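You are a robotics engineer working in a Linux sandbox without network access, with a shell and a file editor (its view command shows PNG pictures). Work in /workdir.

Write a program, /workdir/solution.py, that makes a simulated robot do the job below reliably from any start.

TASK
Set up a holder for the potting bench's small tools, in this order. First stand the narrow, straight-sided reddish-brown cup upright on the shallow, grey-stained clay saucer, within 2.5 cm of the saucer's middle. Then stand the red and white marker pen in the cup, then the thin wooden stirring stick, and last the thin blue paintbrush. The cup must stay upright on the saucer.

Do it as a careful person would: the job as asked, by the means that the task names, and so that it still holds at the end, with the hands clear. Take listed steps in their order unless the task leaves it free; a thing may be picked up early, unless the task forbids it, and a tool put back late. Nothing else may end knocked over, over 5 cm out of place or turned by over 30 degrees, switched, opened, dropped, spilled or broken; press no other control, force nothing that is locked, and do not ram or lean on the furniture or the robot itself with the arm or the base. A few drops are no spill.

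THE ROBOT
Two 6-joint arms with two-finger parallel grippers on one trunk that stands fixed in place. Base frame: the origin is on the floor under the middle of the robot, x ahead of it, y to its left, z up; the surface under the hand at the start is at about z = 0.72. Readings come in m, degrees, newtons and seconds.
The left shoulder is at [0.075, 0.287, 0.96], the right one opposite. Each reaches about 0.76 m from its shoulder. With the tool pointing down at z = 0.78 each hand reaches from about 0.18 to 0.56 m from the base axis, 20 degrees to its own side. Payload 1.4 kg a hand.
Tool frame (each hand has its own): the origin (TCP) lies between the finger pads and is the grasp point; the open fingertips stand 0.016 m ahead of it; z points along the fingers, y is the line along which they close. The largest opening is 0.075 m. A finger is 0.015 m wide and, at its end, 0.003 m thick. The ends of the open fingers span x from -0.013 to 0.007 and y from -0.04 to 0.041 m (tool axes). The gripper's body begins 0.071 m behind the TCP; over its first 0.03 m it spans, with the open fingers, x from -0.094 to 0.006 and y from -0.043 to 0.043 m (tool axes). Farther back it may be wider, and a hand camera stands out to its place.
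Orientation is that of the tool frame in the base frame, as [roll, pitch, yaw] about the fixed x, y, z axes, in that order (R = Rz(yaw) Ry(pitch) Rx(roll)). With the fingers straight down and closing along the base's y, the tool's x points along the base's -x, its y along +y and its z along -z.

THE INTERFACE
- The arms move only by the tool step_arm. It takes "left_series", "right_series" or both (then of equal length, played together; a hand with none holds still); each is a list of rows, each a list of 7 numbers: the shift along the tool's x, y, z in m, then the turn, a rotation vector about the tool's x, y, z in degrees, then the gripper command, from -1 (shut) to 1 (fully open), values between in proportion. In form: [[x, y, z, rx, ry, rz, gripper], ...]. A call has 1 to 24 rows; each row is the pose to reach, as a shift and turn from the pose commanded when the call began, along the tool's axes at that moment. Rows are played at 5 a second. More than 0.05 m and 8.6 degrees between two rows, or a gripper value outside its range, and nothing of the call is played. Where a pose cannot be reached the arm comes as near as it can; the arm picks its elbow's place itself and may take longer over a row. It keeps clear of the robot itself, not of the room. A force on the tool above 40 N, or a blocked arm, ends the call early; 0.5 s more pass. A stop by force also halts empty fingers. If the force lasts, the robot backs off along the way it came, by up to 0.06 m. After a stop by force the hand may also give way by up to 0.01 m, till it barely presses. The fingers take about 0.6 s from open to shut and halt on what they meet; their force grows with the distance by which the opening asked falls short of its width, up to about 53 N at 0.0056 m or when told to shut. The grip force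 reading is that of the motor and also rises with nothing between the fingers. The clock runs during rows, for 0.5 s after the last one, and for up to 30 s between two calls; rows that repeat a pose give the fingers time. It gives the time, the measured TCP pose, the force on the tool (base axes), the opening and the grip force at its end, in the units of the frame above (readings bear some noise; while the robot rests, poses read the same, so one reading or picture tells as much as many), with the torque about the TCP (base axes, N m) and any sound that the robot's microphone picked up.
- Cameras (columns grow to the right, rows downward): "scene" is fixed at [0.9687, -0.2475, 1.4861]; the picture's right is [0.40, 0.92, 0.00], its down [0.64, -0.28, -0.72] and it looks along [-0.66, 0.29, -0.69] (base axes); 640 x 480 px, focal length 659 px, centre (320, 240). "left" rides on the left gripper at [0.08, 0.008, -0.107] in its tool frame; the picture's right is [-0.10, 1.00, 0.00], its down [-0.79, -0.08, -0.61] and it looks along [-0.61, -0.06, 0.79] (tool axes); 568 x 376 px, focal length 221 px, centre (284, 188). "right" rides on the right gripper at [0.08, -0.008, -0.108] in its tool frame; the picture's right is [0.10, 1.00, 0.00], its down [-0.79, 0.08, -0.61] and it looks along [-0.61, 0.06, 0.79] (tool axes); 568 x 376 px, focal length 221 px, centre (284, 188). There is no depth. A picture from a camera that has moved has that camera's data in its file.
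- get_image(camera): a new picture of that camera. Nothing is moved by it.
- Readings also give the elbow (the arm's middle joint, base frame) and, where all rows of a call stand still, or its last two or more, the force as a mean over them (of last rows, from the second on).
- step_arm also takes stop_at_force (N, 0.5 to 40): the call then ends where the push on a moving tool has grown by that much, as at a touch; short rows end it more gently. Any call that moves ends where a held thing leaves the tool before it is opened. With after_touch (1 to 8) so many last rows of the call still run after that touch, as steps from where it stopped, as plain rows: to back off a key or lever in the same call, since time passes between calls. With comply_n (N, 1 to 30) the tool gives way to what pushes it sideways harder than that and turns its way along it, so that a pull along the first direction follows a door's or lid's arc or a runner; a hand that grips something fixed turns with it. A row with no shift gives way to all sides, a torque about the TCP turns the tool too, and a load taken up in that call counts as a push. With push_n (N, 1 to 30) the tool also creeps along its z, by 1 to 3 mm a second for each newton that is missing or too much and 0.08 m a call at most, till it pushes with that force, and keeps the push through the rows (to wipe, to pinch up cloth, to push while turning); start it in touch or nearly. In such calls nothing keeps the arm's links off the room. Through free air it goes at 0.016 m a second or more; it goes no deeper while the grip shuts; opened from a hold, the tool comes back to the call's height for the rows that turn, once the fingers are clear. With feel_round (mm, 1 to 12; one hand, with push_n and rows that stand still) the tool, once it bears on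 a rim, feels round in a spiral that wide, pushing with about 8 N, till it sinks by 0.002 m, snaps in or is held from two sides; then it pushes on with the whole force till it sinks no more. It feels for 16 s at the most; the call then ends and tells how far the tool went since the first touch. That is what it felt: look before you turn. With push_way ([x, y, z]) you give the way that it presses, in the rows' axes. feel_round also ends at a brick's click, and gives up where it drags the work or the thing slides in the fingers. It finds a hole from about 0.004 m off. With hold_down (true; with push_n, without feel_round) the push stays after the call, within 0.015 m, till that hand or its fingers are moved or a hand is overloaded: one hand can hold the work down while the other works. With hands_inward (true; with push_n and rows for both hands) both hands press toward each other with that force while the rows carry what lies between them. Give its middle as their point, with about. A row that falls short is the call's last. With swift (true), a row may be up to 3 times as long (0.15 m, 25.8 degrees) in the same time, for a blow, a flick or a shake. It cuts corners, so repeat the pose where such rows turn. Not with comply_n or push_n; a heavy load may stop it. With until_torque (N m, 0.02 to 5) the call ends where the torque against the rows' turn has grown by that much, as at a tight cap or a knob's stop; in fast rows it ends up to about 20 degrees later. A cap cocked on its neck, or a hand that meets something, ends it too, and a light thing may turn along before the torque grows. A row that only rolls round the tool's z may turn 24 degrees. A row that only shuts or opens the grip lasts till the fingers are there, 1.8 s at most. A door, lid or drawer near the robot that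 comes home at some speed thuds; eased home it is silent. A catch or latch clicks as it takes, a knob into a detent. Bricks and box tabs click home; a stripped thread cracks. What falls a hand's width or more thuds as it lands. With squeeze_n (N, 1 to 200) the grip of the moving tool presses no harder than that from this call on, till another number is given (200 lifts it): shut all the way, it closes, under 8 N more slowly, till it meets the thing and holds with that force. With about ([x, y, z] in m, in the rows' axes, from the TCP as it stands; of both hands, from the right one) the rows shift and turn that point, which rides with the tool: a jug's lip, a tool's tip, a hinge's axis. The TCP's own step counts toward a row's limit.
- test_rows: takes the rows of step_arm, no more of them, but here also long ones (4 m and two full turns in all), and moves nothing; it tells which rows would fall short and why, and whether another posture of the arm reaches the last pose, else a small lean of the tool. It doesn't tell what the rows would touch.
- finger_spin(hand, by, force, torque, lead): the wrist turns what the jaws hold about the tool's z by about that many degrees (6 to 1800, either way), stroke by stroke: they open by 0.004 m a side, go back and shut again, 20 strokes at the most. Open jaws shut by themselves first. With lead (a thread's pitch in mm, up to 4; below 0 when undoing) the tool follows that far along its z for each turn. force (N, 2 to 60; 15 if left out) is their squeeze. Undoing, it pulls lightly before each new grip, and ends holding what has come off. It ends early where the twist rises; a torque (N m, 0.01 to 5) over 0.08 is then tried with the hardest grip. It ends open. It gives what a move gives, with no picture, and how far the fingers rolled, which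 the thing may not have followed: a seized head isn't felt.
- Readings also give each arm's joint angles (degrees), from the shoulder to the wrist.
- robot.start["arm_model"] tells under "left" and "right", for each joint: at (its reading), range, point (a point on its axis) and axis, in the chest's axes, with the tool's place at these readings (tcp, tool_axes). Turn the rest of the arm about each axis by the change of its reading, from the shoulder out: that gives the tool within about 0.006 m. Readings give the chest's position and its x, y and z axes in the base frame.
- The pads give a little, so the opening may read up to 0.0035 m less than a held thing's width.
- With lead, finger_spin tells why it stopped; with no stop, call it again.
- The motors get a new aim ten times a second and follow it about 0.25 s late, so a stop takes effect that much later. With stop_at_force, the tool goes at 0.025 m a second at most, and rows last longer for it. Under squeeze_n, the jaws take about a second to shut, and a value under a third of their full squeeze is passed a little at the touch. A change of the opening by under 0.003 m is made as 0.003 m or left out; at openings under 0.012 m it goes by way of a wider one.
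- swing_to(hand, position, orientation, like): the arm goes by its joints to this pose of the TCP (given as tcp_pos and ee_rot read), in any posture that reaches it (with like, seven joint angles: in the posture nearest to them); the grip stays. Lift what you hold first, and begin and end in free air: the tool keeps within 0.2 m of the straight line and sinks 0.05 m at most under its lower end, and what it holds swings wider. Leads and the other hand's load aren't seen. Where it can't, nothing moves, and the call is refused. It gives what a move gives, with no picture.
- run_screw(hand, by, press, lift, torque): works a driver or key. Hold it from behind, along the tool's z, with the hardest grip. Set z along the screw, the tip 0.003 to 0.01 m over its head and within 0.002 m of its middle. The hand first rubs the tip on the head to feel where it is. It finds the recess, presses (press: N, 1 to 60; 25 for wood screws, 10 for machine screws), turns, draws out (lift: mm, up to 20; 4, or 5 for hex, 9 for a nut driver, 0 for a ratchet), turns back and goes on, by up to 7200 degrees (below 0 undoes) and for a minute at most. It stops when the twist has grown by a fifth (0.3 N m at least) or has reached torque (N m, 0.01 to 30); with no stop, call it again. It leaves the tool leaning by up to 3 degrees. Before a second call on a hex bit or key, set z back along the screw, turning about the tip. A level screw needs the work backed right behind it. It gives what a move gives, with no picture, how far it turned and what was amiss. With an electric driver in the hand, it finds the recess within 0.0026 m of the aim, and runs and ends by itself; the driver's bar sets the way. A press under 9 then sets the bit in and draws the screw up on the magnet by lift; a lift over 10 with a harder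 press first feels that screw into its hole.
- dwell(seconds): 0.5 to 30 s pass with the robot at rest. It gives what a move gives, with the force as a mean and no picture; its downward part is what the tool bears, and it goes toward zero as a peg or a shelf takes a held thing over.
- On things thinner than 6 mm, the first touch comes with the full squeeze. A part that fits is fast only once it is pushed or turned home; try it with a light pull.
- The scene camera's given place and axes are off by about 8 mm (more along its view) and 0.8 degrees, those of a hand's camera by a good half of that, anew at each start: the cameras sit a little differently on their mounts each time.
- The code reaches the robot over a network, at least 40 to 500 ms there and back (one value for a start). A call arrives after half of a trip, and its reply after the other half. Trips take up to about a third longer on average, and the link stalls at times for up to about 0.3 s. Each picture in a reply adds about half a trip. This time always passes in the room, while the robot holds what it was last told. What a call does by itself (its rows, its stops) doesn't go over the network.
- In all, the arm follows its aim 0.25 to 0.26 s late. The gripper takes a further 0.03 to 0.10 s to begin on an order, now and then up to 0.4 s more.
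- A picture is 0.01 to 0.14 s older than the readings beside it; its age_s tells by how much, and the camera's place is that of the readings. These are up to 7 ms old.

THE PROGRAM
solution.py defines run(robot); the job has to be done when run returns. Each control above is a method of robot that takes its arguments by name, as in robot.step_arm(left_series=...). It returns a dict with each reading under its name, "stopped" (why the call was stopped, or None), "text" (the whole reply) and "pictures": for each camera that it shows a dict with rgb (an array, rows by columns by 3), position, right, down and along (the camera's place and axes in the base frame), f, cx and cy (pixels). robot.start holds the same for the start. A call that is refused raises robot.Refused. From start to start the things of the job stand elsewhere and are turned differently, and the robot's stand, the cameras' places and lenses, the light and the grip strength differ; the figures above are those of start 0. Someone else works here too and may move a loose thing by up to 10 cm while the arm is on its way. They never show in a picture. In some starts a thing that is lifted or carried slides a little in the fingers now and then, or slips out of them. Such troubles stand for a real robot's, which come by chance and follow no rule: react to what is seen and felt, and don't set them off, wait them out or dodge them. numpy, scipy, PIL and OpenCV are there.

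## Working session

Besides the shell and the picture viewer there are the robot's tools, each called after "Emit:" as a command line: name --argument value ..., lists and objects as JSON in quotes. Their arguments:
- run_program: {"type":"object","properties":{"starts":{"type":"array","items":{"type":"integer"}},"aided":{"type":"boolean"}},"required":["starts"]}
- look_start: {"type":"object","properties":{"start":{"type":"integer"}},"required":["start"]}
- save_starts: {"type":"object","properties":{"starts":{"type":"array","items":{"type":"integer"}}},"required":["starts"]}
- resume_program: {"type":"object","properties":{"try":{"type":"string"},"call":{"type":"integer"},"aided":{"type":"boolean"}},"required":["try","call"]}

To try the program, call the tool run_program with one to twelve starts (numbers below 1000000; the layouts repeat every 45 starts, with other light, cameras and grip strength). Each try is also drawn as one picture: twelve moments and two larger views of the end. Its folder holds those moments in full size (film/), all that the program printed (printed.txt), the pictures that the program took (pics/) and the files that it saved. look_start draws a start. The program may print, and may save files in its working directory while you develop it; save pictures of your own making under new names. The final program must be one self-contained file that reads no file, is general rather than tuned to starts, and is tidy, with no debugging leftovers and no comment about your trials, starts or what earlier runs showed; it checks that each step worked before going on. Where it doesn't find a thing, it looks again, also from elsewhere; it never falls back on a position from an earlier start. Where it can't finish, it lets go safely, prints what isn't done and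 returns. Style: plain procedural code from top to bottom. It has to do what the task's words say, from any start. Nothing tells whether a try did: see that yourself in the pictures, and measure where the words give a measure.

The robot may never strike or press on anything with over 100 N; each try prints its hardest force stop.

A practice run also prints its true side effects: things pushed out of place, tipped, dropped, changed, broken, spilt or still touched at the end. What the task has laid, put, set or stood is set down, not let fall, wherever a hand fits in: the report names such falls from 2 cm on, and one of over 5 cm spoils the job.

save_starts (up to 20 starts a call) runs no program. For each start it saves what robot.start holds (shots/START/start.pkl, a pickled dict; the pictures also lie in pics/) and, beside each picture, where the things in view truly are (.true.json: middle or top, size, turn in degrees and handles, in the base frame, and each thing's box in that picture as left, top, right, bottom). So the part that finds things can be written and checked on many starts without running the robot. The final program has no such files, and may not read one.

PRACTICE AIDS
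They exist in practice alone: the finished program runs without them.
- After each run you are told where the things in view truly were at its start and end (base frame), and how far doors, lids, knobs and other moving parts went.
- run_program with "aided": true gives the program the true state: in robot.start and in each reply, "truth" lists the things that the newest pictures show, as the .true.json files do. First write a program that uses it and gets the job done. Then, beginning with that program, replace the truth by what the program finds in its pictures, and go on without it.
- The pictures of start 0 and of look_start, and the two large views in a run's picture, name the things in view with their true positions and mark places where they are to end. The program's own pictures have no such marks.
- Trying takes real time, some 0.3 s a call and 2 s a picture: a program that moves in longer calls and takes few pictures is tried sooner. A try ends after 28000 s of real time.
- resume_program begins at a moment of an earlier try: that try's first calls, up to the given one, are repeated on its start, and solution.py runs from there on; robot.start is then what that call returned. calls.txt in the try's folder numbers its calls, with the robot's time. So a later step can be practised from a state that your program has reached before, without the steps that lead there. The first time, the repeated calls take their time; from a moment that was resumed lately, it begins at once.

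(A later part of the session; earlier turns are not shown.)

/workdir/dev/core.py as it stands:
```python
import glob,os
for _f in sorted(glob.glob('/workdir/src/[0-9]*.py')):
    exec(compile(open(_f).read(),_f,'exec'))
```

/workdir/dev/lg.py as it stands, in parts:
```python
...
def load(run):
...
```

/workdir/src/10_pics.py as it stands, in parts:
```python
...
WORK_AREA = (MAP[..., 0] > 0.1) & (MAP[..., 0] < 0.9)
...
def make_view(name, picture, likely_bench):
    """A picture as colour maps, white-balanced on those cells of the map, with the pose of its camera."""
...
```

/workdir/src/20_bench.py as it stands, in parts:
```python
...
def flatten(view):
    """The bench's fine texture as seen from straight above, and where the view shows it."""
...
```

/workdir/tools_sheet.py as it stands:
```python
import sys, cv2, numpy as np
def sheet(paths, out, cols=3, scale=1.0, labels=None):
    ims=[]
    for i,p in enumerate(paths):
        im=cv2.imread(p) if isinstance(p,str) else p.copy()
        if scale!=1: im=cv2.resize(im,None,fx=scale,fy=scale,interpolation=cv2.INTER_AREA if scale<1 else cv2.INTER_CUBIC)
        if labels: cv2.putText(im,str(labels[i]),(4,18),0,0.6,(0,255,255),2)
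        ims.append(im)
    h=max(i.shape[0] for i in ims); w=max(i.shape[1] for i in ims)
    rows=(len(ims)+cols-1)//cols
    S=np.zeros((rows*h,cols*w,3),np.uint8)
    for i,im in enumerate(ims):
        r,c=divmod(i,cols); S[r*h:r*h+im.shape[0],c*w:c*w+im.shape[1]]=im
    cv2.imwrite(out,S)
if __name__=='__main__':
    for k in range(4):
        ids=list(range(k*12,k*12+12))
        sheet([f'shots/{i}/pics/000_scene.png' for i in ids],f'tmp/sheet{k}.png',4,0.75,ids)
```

```bash
cd /workdir; ls runs/015_start487/pics | grep png | sed 's/.png//; s/_scene/s/; s/_left/l/; s/_right/r/' | head -45 | tr '\n' ' '; cat runs/015_start487/pics/008_left.json 2>/dev/null; cat > dev/fp.py <<'E'
import sys; sys.path.insert(0,'/workdir/dev')
from lg import *
import json,os
def files(run):
    d=sorted(glob.glob(f'/workdir/runs/{run}*'))[-1]
    return sorted(glob.glob(d+'/pics/*.png'))
def fpic(f):
    cam=f[:-4].split('_')[-1]; j=f[:-4]+'.json'
    if not os.path.exists(j): j=os.path.dirname(f)+f'/000_{cam}.json'
    return cam,dict(json.load(open(j)),rgb=cv2.imread(f)[...,::-1].copy())
E
cat > tmp/s.py <<'E'
import sys; sys.path.insert(0,'/workdir/dev')
from fp import *
F=files('015_start487')[3:]
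cam,P=fpic(F[0]); s=make_view(cam,P,WORK_AREA); m=flatten(s)
ims=[P['rgb'][...,::-1], np.dstack([s.bench_coloured*255]*3), np.dstack([(m.seen*(128+800*m.texture)).clip(0,255).astype(np.uint8)]*3)]
L=[f for f in F if 'left' in f][:6]
row2=[];row3=[]
for f in L:
    cam,P=fpic(f); v=make_view(cam,P,WORK_AREA&m.seen); row2.append(P['rgb'][...,::-1]); row3.append(np.dstack([v.bench_coloured*255]*3))
top=np.hstack([cv2.resize(i,(568,400)) for i in ims])
cv2.imwrite('/workdir/tmp/a.png',np.vstack([top]+[np.hstack([cv2.resize(i,(284,188)) for i in r]) for r in (row2,row3)]))
E
python3 tmp/s.py
```

```text
000l 000r 000s 006s 008l 011l 013l 016l 018l 022l 026r 029r 031r 034r 036r 040r 043s 045l 048l 050l 053l 055l 059l 063r 066r 068r 071r 073r 077r 080s 082l 085l 087l 089l 092l 096l 100r 102r 104r 107r 109r 113r 115s 117l 119l {"position": [0.2966, 0.3513, 1.0527], "right": [0.7439, 0.6545, 0.1356], "down": [0.2332, -0.4442, 0.8651], "along": [0.6264, -0.6119, -0.483], "f": 221.0, "cx": 284.0, "cy": 188.0, "age_s": 0.021}
```

View /workdir/tmp/a.png

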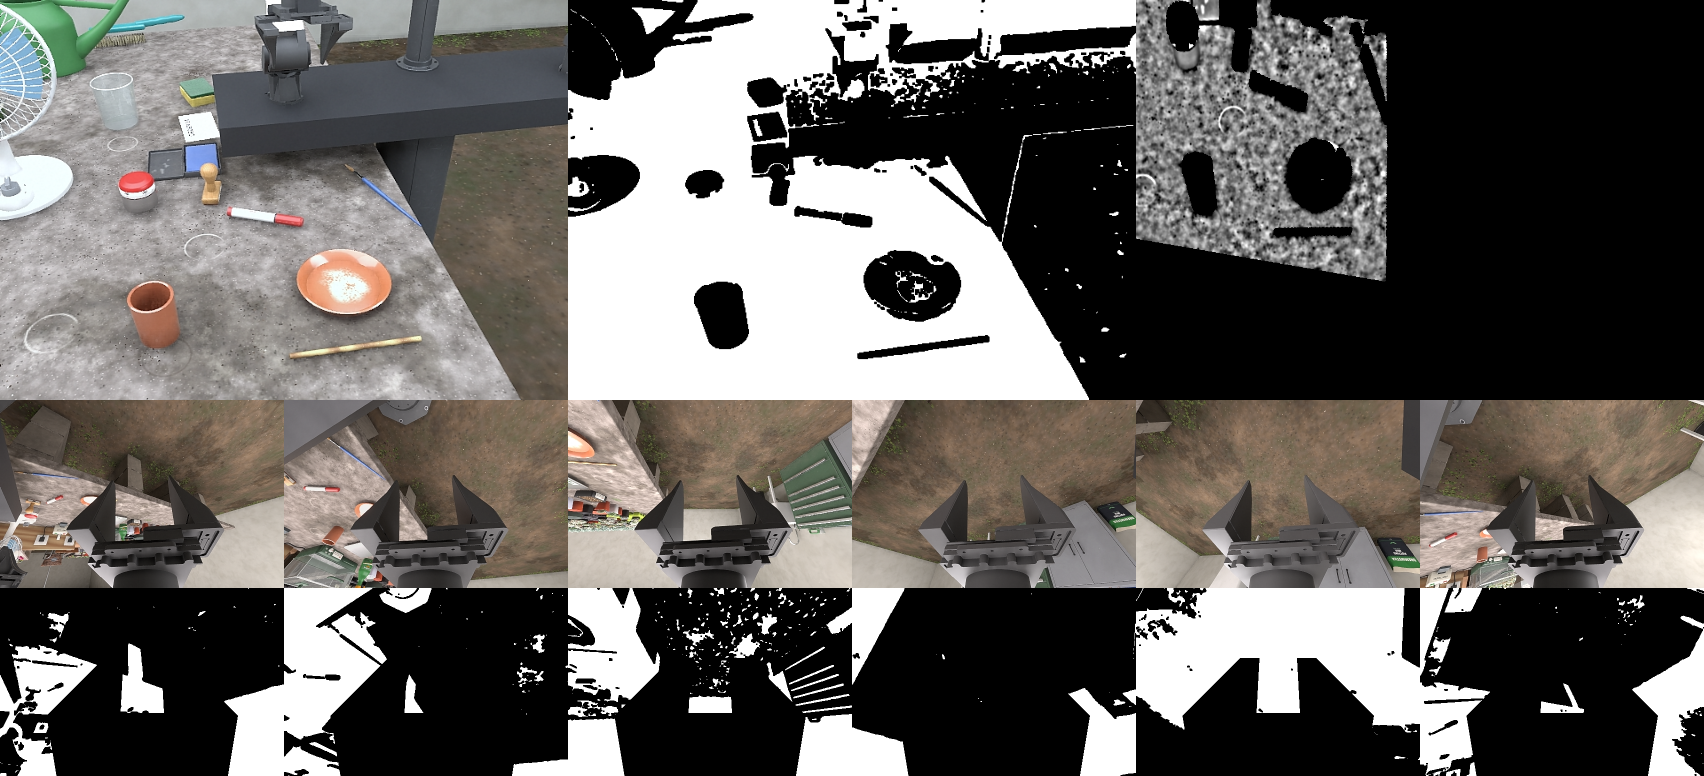

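```bash
cd /workdir && ls && wc -l src/* && cat src/70_job.py
```

```text
dev
pics
runs
shots
solution.py
src
start0
tmp
tools_sheet.py
  139 src/00_head.py
   92 src/10_pics.py
  161 src/20_bench.py
  238 src/30_things.py
  127 src/40_room.py
  112 src/50_motion.py
  229 src/60_plan.py
  327 src/70_job.py
 1425 total


# ---------------------------------------------------------------- the job

ORDER = ("cup",) + RODS
SURVEY_POSES = np.array([(0.38, 0.27, 0.99, -30, 25, 15), (0.28, 0.07, 0.97, -40, 5, -25), (0.27, 0.09, 0.96, 10, 35, -10),
                         (0.43, 0.09, 0.97, 15, 10, -45), (0.39, 0.28, 1.0, -20, 15, -90), (0.28, 0.3, 0.97, 10, 30, 45)])
SURVEY_SCATTER = np.array([0.03, 0.04, 0.015, 12, 8, 12])
OFF_MIDDLE = 0.018
LIFT = 0.05
ATTEMPTS = 20


def start_work(robot):
    """The program's state, from the first readings and pictures."""
    w = Record(robot=robot, arms={}, things={}, tried_grips=[], tightest=LEAST_MARGIN, busy="right", calibrated=False,
               scene=make_view("scene", robot.start["pictures"]["scene"], WORK_AREA))
    for hand in HANDS:
        p, R = read_pose(robot.start, hand)
        view = make_view(hand, robot.start["pictures"][hand], WORK_AREA)
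        mount = (view.t - p) @ R, R.T @ view.R
        w.arms[hand] = Record(hand=hand, mount=mount, lens=mount[0], focal=view.f, sights=[], sag=np.zeros(6),
                              offset=np.zeros(6), press=0.002, opening=FULL_OPENING, load=None, way_out=None)
    note_reply(w, robot.start)
    map_obstacles(w, 0)
    for arm in w.arms.values():
        take_aim(w, arm)
    return w


def park(w, arm):
    if norm(true_pose(arm)[0] - rest_pose(arm.hand)[0]) > 0.03:
        travel(w, arm, rest_pose(arm.hand))


def calibrate(w, views):
    """True up the three cameras from a scene view and the hands' views of the bench."""
    scene, hand_views = views[0], views[1:]
    for hand, arm in w.arms.items():
        if not arm.sights:
            raise Trouble(f"the {hand} camera cannot make out the bench")
        arm.lens = find_lens(arm, [view for view in hand_views if view.name == hand])
    w.scene = true_up_scene_camera(w, scene)
    scene.t, scene.R = w.scene.t, w.scene.R
    w.map, w.calibrated = flatten(scene), True
    for arm in w.arms.values():
        arm.sights = []
    for view in hand_views:
        register(w, w.arms[view.name], view)
        if view.exact:
            extend_map(w, view)
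    for hand, arm in w.arms.items():
        q = inverse(hand, *aimed(hand, *SURVEY_POSES[0]))
        arm.offset = motor_angles(arm, forward(hand, q)[:2]) - q


def survey(w, scatter):
    """Look over the bench with all cameras, and find the things and the obstacles."""
    views = look(w, "scene")
    if not w.calibrated:
        w.map = flatten(views[0])
    for hand, arm in w.arms.items():
        arm.opening = FULL_OPENING
        for numbers in SURVEY_POSES + scatter * RNG.uniform(-1, 1, SURVEY_POSES.shape):
            if has_room(w, arm, aimed(hand, *numbers), 1):
                travel(w, arm, aimed(hand, *numbers))
                views += look(w, hand)
        park(w, arm)
    if not w.calibrated:
        calibrate(w, views)
    views += look(w, "scene")
    w.things = {}
    for name in ("saucer",) + ORDER:
        found = find_anywhere(w, name, views)
        if found:
            w.things[name] = found
    bare = bare_bench(views)
    w.open_bench = open_bench(bare)
    if w.open_bench.max() < 0.04:
        raise Trouble("the bench cannot be made out")
    map_obstacles(w, obstacle_heights(w, views, bare))


def check(w, name, views, limit=0.015):
    """Make sure that the views show a thing within the limit of where it was, and note its pose if they settle it."""
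    old, found = w.things[name], find_again(w, name, views)
    if not found:
        old.state = "unseen"
        raise Trouble(f"the {name} is not to be seen where it should be")
    if len(views) > 1 or found.state in ("standing", "lying"):
        w.things[name] = found
    if found.state != "in cup" and norm(ends(name, found) - ends(name, old)).max() > limit:
        raise Trouble(f"the {name} has moved")


def is_done(w, name):
    thing, place = w.things.get(name), w.things.get(PLACE[name])
    if name == "cup":
        return bool(thing and place) and thing.state == "standing" and norm((thing.foot - place.foot)[:2]) < OFF_MIDDLE
    return bool(thing) and thing.state == "in cup"


def take(w, arm, name, plan):
    """Hover over the thing, line up on it by the hand's camera, grip it and lift it."""
    arm.opening = OPENING[name]
    w.tried_grips.append(grasp(name, w.things[name], plan, plan.grip)[1])
    hover = raised(w.tried_grips[-1], HOVER[name])
    travel(w, arm, hover)
    arm.way_out = hover
    for height in (HOVER[name], CLOSE_OVER[name]):
        check(w, name, look(w, arm.hand, "scene"))
        load, pose = grasp(name, w.things[name], plan, plan.grip)
        if norm(raised(pose, height)[0] - true_pose(arm)[0]) > max(0.004, height / 8):
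            move_straight(w, arm, raised(pose, height), tolerance=0.003)
        if height > CLOSE_OVER[name]:
            move_straight(w, arm, raised(pose, CLOSE_OVER[name]), tolerance=0.003)
    if move_straight(w, arm, raised(pose, -arm.press), pace=0.15, touching=True) > 0.009 + arm.press:
        raise Trouble(f"the fingers do not get down to the {name}")
    set_grip(w, arm, 0)
    if not holds(arm, name):
        arm.press = min(arm.press + 0.002, 0.008)
        raise Trouble(f"the fingers missed the {name}")
    p, R = true_pose(arm)
    load.foot, load.axis = (pose[0] + pose[1] @ load.foot - p) @ R * [1, 0, 1], unit(pose[1] @ load.axis @ R * [1, 0, 1])
    arm.load = load
    w.things = {key: thing for key, thing in w.things.items() if key != name and (name, thing.state) != ("cup", "in cup")}
    lift(w, arm)


def load_pose(arm):
    p, R = true_pose(arm)
    return Record(foot=p + R @ arm.load.foot, axis=R @ arm.load.axis, state="held")


def load_bottom(arm):
    return ends(arm.load.name, load_pose(arm))[:, 2].min()


def find_load(arm, views, rim=BENCH):
    """Note how the load now sits in the hand, from its part above that rim; returns whether the views show it.

    The fingers hide much of the cup, and it has the saucer's colour, so less of its outline will do.
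    """
    p, R = true_pose(arm)
    found = find_close(arm.load.name, views, load_pose(arm), p, R[:, 1], rim + 0.002 - load_bottom(arm))
    seen = found.quality > (SEEN if arm.load.name in RODS else SEEN / 2)
    if seen:
        arm.load.foot, arm.load.axis = (found.foot - p) @ R, found.axis @ R
    return seen


def lift(w, arm):
    """Raise the load clear of the bench, and higher if it is seen to have slid in the fingers."""
    height = load_bottom(arm) + LIFT
    for _ in range(2):
        if load_bottom(arm) < height - 0.02:
            move_straight(w, arm, raised(true_pose(arm), height - load_bottom(arm)), tolerance=0.008)
            arm.way_out = None
            find_load(arm, look(w, "scene", arm.hand))


def lower_end(load, pose):
    return pose[0] + pose[1] @ ends(load.name, load)[int(load.flip)]


def release(w, arm, down, back, state):
    """Lower the load until it stands, let go and back off."""
    name = arm.load.name
    move_straight(w, arm, raised(down, -0.001), pace=0.2, touching=True)
    w.things[name] = thing = load_pose(arm)
    thing.state, arm.load, arm.way_out = state, None, back
    if name == "cup":
        move_straight(w, arm, raised(true_pose(arm), -0.002), touching=True)
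    set_grip(w, arm, OPENING[name])
    move_straight(w, arm, back, touching=True)
    arm.way_out = None


def lay_down(w, arm):
    """Put the load down on an open part of the bench."""
    name, state = arm.load.name, "standing" if arm.load.state == "standing" else "lying"
    (above,), down, back, _ = goal_poses(w, arm.load, "bench", plan_goal(w, arm, "bench"))
    travel(w, arm, above)
    move_straight(w, arm, raised(down, 0.012), tolerance=0.004)
    release(w, arm, down, back, state)
    check(w, name, look(w, arm.hand, "scene"), 0.03)


def watch(w, arm, place, limit=0.015):
    """Look with all three cameras where the place is and how the load now sits in the hand."""
    views = [view for view in look(w, "scene", OTHER[arm.hand], arm.hand) if view.exact or view.name != arm.hand]
    check(w, place, views, limit)
    if not find_load(arm, views, ends(place, w.things[place])[1, 2]):
        raise Trouble(f"the {arm.load.name} cannot be made out in the hand")
    return views


def bring(w, arm, place, goal):
    """Carry the load to above its place and post the other hand where it sees both; returns the goal for the way down."""
    watcher, name = w.arms[OTHER[arm.hand]], arm.load.name
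    for _ in range(3):
        goal = plan_goal(w, arm, place, goal)
        stages, down, back, _ = goal_poses(w, arm.load, place, goal)
        park(w, watcher)
        travel(w, arm, stages[0])
        swept = [arm_spheres(arm.hand, inverse(arm.hand, *pose), OPENING[name]) for pose in stages + [down, back]]
        points = w.things[place].foot + np.outer([SHAPES[place].length / 2, STAGES[place][0] + 0.06], UP)
        travel(w, watcher, plan_view(w, watcher, points, [np.concatenate(part) for part in zip(*swept)], [w.scene]))
        views = watch(w, arm, place, np.inf if place == "saucer" else 0.015)
        for rod in RODS:
            if is_done(w, rod):
                check(w, rod, views)
        goal = plan_goal(w, arm, place, goal)
        above = goal_poses(w, arm.load, place, goal)[0][0]
        if norm(above[0] - true_pose(arm)[0]) < 0.04 and has_room(w, arm, above, 0.5):
            travel(w, arm, above)
            arm.way_out = above
            return goal
    raise Trouble(f"the {name} cannot be brought to the {place}")


def enter(w, arm, place, goal):
    """Line the load up just above the rim of its place, dip it in and make sure that it is inside.

    With its lower end hidden it can seem to have slid down, and would be let go too high, so such a slide is not counted.
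    """
    load = arm.load
    entry = goal_poses(w, load, place, goal)[0][1]
    for _ in range(4):
        move_straight(w, arm, entry, pace=0.2, tolerance=0.0025)
        watch(w, arm, place)
        _, entry, inside = goal_poses(w, load, place, goal)[0]
        if norm((lower_end(load, entry) - lower_end(load, true_pose(arm)))[:2]) < (0.004 if place == "cup" else 0.008):
            break
    else:
        raise Trouble(f"the {load.name} cannot be lined up with the {place}")
    depth, foot = lower_end(load, inside)[2], load.foot
    move_straight(w, arm, inside, pace=0.2, touching=True)
    watch(w, arm, place)
    downward = load.axis if load.flip else -load.axis
    load.foot = load.foot - max((load.foot - foot) @ downward, 0) * downward
    end = lower_end(load, true_pose(arm))
    if norm((end - w.things[place].foot)[:2]) > CUP_BORE or end[2] > depth + 0.017:
        raise Trouble(f"the {load.name} did not go into the {place}")


def set_down(w, arm, place, goal):
    """Stand the load in its place, and make sure that it and all that was done before still stand."""
    name = arm.load.name
    goal = bring(w, arm, place, goal)
    enter(w, arm, place, goal)
    release(w, arm, *goal_poses(w, arm.load, place, goal)[1:3], "in cup" if place == "cup" else "standing")
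    views = look(w, "scene", OTHER[arm.hand])
    for placed in ORDER[:ORDER.index(name) + 1]:
        check(w, placed, views, 0.03)


def withdraw(w):
    """Back the working hand out of wherever it is, put down what it holds, and park both hands."""
    arm = w.arms[w.busy]
    if arm.load and not holds(arm, arm.load.name):
        arm.load, arm.way_out = None, arm.way_out or raised(true_pose(arm), 0.03)
    if arm.way_out:
        way_out, arm.way_out = arm.way_out, None
        if not arm.load and not arm.opening:
            set_grip(w, arm, min(arm.width + 0.025, FULL_OPENING))
        move_straight(w, arm, way_out, touching=True)
    park(w, w.arms[OTHER[arm.hand]])
    if arm.load:
        lay_down(w, arm)
    park(w, arm)


def let_go(w):
    """Lower a load that has found no place until it or the hand is about to touch something, and release it there."""
    arm = w.arms[w.busy]
    pose, others = true_pose(arm), present_spheres(w.arms[OTHER[arm.hand]])
    drops = np.arange(0, 0.4, 0.003)
    q = inverse(arm.hand, pose[0] - np.outer(drops, UP), pose[1])
    free = (room(w, arm.hand, q, arm.width, others, arm.load) > -0.7) & (joint_room(q) > 0)
    release(w, arm, raised(pose, -drops[np.argmin(free)]), pose, "unseen")


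def do_step(w, name, least):
    """Bring a thing to its place or, if no grip serves for that, lay it down in the open. Then look over all things."""
    for needed in (name, PLACE[name]):
        if needed not in w.things:
            raise Trouble(f"the {needed} is nowhere to be seen")
    plan = (plan_transfer(w, name, PLACE[name], least) or plan_transfer(w, name, "bench", w.tightest)
            or plan_transfer(w, name, PLACE[name], w.tightest))
    if not plan:
        w.tightest *= 0.75
        raise Trouble(f"no grip on the {name} is within reach and clear of other things")
    w.busy = plan.hand
    take(w, w.arms[plan.hand], name, plan)
    if plan.place != "bench":
        set_down(w, w.arms[plan.hand], plan.place, plan.goal)
    withdraw(w)
    views = look(w, "scene")
    for other in list(w.things):
        check(w, other, views)


def do_job(w, attempt):
    survey(w, SURVEY_SCATTER * (attempt > 0))
    for name in ORDER:
        for least in (0.65, LEAST_MARGIN, LEAST_MARGIN):
            if not is_done(w, name):
                do_step(w, name, least)
        if not all(is_done(w, placed) for placed in ORDER[:ORDER.index(name) + 1]):
            raise Trouble(f"the step with the {name} has not worked")


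def run(robot):
    w = start_work(robot)
    for attempt in range(ATTEMPTS + 3):
        try:
            if attempt > ATTEMPTS and w.arms[w.busy].load:
                let_go(w)
            withdraw(w)
            if attempt < ATTEMPTS:
                do_job(w, attempt)
            break
        except (Trouble, robot.Refused) as trouble:
            print(f"Interrupted: {trouble}.")
    undone = [name for name in ORDER if not is_done(w, name)]
    print(f"Not in place: {', '.join(undone)}." if undone else "The cup stands on the saucer with the three tools in it.")
```

```bash
cd /workdir && cat src/20_bench.py && cat dev/fp.py && ls -d */ && ls tries 2>/dev/null | tail -30
```

```text
# ---------------------------------------------------------------- where the hands truly are

MATCH_ERROR = 0.0006
JOINT_OFFSET = np.array([0.7, 0.5, 0.7, 3, 2.5, 2.5]) * DEG
POSE_OFFSET = np.repeat([0.004, 0.3 * DEG], 3)
TOOL_DOWN = np.array([0, 0, 100, 80, 0, 0]) * DEG
JOINT_PLAY = np.array([0.2, 0.3, 0.3, 0.5, 0.5, 0.5]) * DEG
POSE_PLAY = np.repeat([0.002, 0.3 * DEG], 3)
LENS_DOUBT = np.array([0.005, 0.005, 0.009])
FINGER_BACK = np.array([(12, 2.3), (7, 3.2), (0, 4.5), (-11, 6.4), (-20, 9.6), (-32, 14.5), (-44, 19.5)]) / 1000  # z, thickness
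FINGER_SLOPE = np.array([(-8, 12.6), (-12, 8.2), (-16, 3.7), (-20, -1.5), (-27, -12.4), (-34, -23)]) / 1000  # x, z


def flatten(view):
    """The bench's fine texture as seen from straight above, and where the view shows it."""
    sight = MAP - view.t.astype(np.float32)
    ahead = sight @ view.R.astype(np.float32)
    depth = np.maximum(ahead[..., 2], 0.02)
    pixels = ahead[..., :2] * (float(view.f) / depth)[..., None] + view.centre.astype(np.float32)
    seen = cv2.remap(cv2.erode(view.bench_coloured, np.ones((5, 5), np.uint8)), pixels, None, cv2.INTER_NEAREST) > 0
    seen &= (depth > 0.02) & (-sight[..., 2] > 0.3 * norm(sight))
    sharp, soft = (cv2.remap(from_bytes(m), pixels, None, cv2.INTER_LINEAR) for m in view.maps[:2, LIGHT])
    softness = np.clip((MAP_STEP * float(view.f) / depth - 1) / 1.5, 0, 1)
    weight = seen.astype(np.float32)
    light = (sharp + softness * (soft - sharp)) * weight
    fine, coarse = (cv2.GaussianBlur(light, (0, 0), s) / np.maximum(cv2.GaussianBlur(weight, (0, 0), s), 1e-3) for s in (1, 7))
    return Record(texture=(fine - coarse) * weight, seen=seen)


def extend_map(w, view):
    part = flatten(view)
    new = part.seen & ~w.map.seen
    w.map.texture[new], w.map.seen[new] = part.texture[new], True


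def match_patches(w, view, half, reach, stride):
    """Where patches of the view seem to lie on the bench, and where the map has them."""
    part = flatten(view)
    filled, mapped = (cv2.blur(m.seen.astype(np.float32), (2 * half + 1,) * 2) for m in (part, w.map))
    edge = half + reach
    pairs = []
    for i, j in np.argwhere(((filled > 0.85) & (mapped > 0.6))[edge:-edge:stride, edge:-edge:stride]) * stride + edge:
        likeness = cv2.matchTemplate(w.map.texture[i - edge:i + edge + 1, j - edge:j + edge + 1],
                                     part.texture[i - half:i + half + 1, j - half:j + half + 1], cv2.TM_CCOEFF_NORMED)
        _, peak, _, (b, a) = cv2.minMaxLoc(likeness)
        if peak > 0.45 and 0 < min(a, b) and max(a, b) < 2 * reach:
            before, after = likeness[[a - 1, a], [b, b - 1]], likeness[[a + 1, a], [b, b + 1]]
            shift = np.array([a, b]) - reach + (before - after) / (2 * (before + after) - 4 * peak - 1e-9)
            pairs.append([MAP[i, j], MAP[i, j] + np.r_[shift * MAP_STEP, 0]])
    return np.reshape(pairs, (-1, 2, 3)).swapaxes(0, 1)


def gap_covariance(hand, first, second):
    """How the gaps between read and true pose go together; each row is a posture and its age.

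    The joints' offsets turn the tool, but hardly shift it while it points down.
    """
    near = np.exp(-norm(first[:, None] - second[None]) / 1.5)
    levers = [jacobian(hand, q[:, :6]) - jacobian(hand, TOOL_DOWN) * (np.arange(6) < 3)[:, None] for q in (first, second)]
    blocks = np.einsum("aik,abk,bjk->aibj", levers[0], JOINT_OFFSET**2 + near[..., None] * JOINT_PLAY**2, levers[1])
    return blocks.reshape(6 * len(first), -1) + np.kron(near, np.diag(POSE_PLAY**2)) + np.kron(near**0, np.diag(POSE_OFFSET**2))


def sighted_postures(arm):
    return np.array([np.r_[view.q, 0.03 * age] for age, view in enumerate(reversed(arm.sights))])[::-1]


def expected_gap(arm, q):
    """The gap from read to true pose at those motor angles, as the matched pictures imply."""
    if not arm.sights:
        return np.zeros_like(q)
    known = sighted_postures(arm)
    doubt = gap_covariance(arm.hand, known, known) + block_diag(*(view.doubt for view in arm.sights))
    weights = np.linalg.solve(doubt, np.concatenate([view.gap for view in arm.sights]))
    asked = np.pad(q.reshape(-1, 6), ((0, 0), (0, 1)))
    return (gap_covariance(arm.hand, asked, known) @ weights).reshape(q.shape)


def true_pose(arm):
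    return displaced(forward(arm.hand, arm.q), expected_gap(arm, arm.q))


def motor_angles(arm, pose):
    q = inverse(arm.hand, *pose)
    for _ in range(3):
        q = inverse(arm.hand, *displaced(pose, -expected_gap(arm, q)))
    return q


def place_camera(arm, view, gap):
    p, R = displaced(forward(arm.hand, view.q), gap)
    view.t, view.R = p + R @ arm.lens, R @ arm.mount[1]


def match_errors(arm, view, gap, points):
    place_camera(arm, view, gap)
    return (back_project(view, view.matched) - points)[:, :2].ravel() / MATCH_ERROR


def register(w, arm, view):
    """Place a hand's picture on the map. If it shows enough of the bench, it counts as a sight of the hand."""
    gap = guess = expected_gap(arm, view.q)
    for half, reach, stride in ((18, 36, 16), (14, 10, 12), (12, 4, 10))[len(arm.sights) > 2:]:
        place_camera(arm, view, gap)
        seeming, points = match_patches(w, view, half, reach, stride)
        agree = np.zeros(len(points), bool)
        if len(points) >= 10:
            agree = cv2.findHomography(seeming[:, :2], points[:, :2], cv2.RANSAC, reach * 0.0001 + 0.0012)[1][:, 0] > 0
        if agree.sum() < 10:
            break
        view.matched, view.points = project(view, seeming[agree]), points[agree]
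        solved = least_squares(lambda x: np.r_[match_errors(arm, view, x, view.points), (x - guess) / (10 * POSE_PLAY)],
                               gap, loss="soft_l1", x_scale=POSE_PLAY)
        gap = solved.x
    view.exact = agree.sum() >= max(30, len(agree) / 2)
    if view.exact:
        view.gap, view.doubt = gap, 6 * np.linalg.inv(solved.jac.T @ solved.jac) + np.diag((0.15 * POSE_PLAY) ** 2)
        arm.sights.append(Record(**{**vars(view), "maps": None, "bench_coloured": None}))
    place_camera(arm, view, expected_gap(arm, view.q))


def find_lens(arm, views):
    """The camera's true place in the tool frame, from the outline of the open fingers."""
    probes = []
    for side in (1, -1):
        face = side * FULL_OPENING / 2
        probes += [[(0.007, face + side * thickness, z), (0, side, 0.3)] for z, thickness in FINGER_BACK]
        probes += [[(x, face + side * 0.0005, z), (0, -side, 0)] for x, z in FINGER_SLOPE]
        probes += [[(0.007, face + side * 0.0015, 0.015), (0.6, 0, 0.8)]]
    points, outward = np.swapaxes(probes, 0, 1)
    camera = Record(t=np.zeros(3), R=arm.mount[1], f=views[0].f, centre=views[0].centre)
    outward = unit(project(camera, points - arm.lens + 1e-4 * outward) - project(camera, points - arm.lens))

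    def score(x, blur):
        pixels, step = project(camera, points - arm.mount[0] - (x @ camera.R.T)[:, None]), (1.2 + blur) * outward
        contrast = [read_maps(view, pixels + step, LIGHT, blur) - read_maps(view, pixels - step, LIGHT, blur) for view in views]
        return np.clip(contrast, -0.2, 0.7).mean((0, 2)) - 0.002 * norm(x / LENS_DOUBT) ** 2

    starts = RNG.uniform(-3.5, 3.5, (40000, 3)) * LENS_DOUBT
    x = starts[np.argmax(in_batches(lambda x: score(x, 2), starts, 2000))]
    return arm.mount[0] + camera.R @ climb(score, x, 0.4 * LENS_DOUBT, (2, 1, 1, 0, 0, 0), 1000)[0]


def true_up_scene_camera(w, scene):
    """The scene camera's pose at which the hands' pictures agree with a flat bench and with the arms."""
    arms = [arm for arm in w.arms.values() if arm.sights]
    sights = [(arm, view, project(scene, view.points)) for arm in arms for view in arm.sights]
    doubt = block_diag(*(gap_covariance(arm.hand, sighted_postures(arm), sighted_postures(arm)) for arm in arms))
    whiten = np.linalg.inv(np.linalg.cholesky(block_diag(np.diag(np.repeat([0.01, 0.8 * DEG], 3) ** 2), doubt)))

    def errors(x):
        camera = shifted(scene, x[:6])
        scale = (camera.t[2] - BENCH) / (scene.t[2] - BENCH)
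        matches = [match_errors(arm, view, gap, back_project(camera, pixels)) / (2 * scale)
                   for (arm, view, pixels), gap in zip(sights, x[6:].reshape(-1, 6))]
        return np.concatenate([whiten @ x] + matches)

    start = np.concatenate([np.zeros(6)] + [view.gap for _, view, _ in sights])
    return shifted(scene, least_squares(errors, start, x_scale=0.003).x[:6])
import sys; sys.path.insert(0,'/workdir/dev')
from lg import *
import json,os
def files(run):
    d=sorted(glob.glob(f'/workdir/runs/{run}*'))[-1]
    return sorted(glob.glob(d+'/pics/*.png'))
def fpic(f):
    cam=f[:-4].split('_')[-1]; j=f[:-4]+'.json'
    if not os.path.exists(j): j=os.path.dirname(f)+f'/000_{cam}.json'
    return cam,dict(json.load(open(j)),rgb=cv2.imread(f)[...,::-1].copy())
dev/
pics/
runs/
shots/
src/
start0/
tmp/
```

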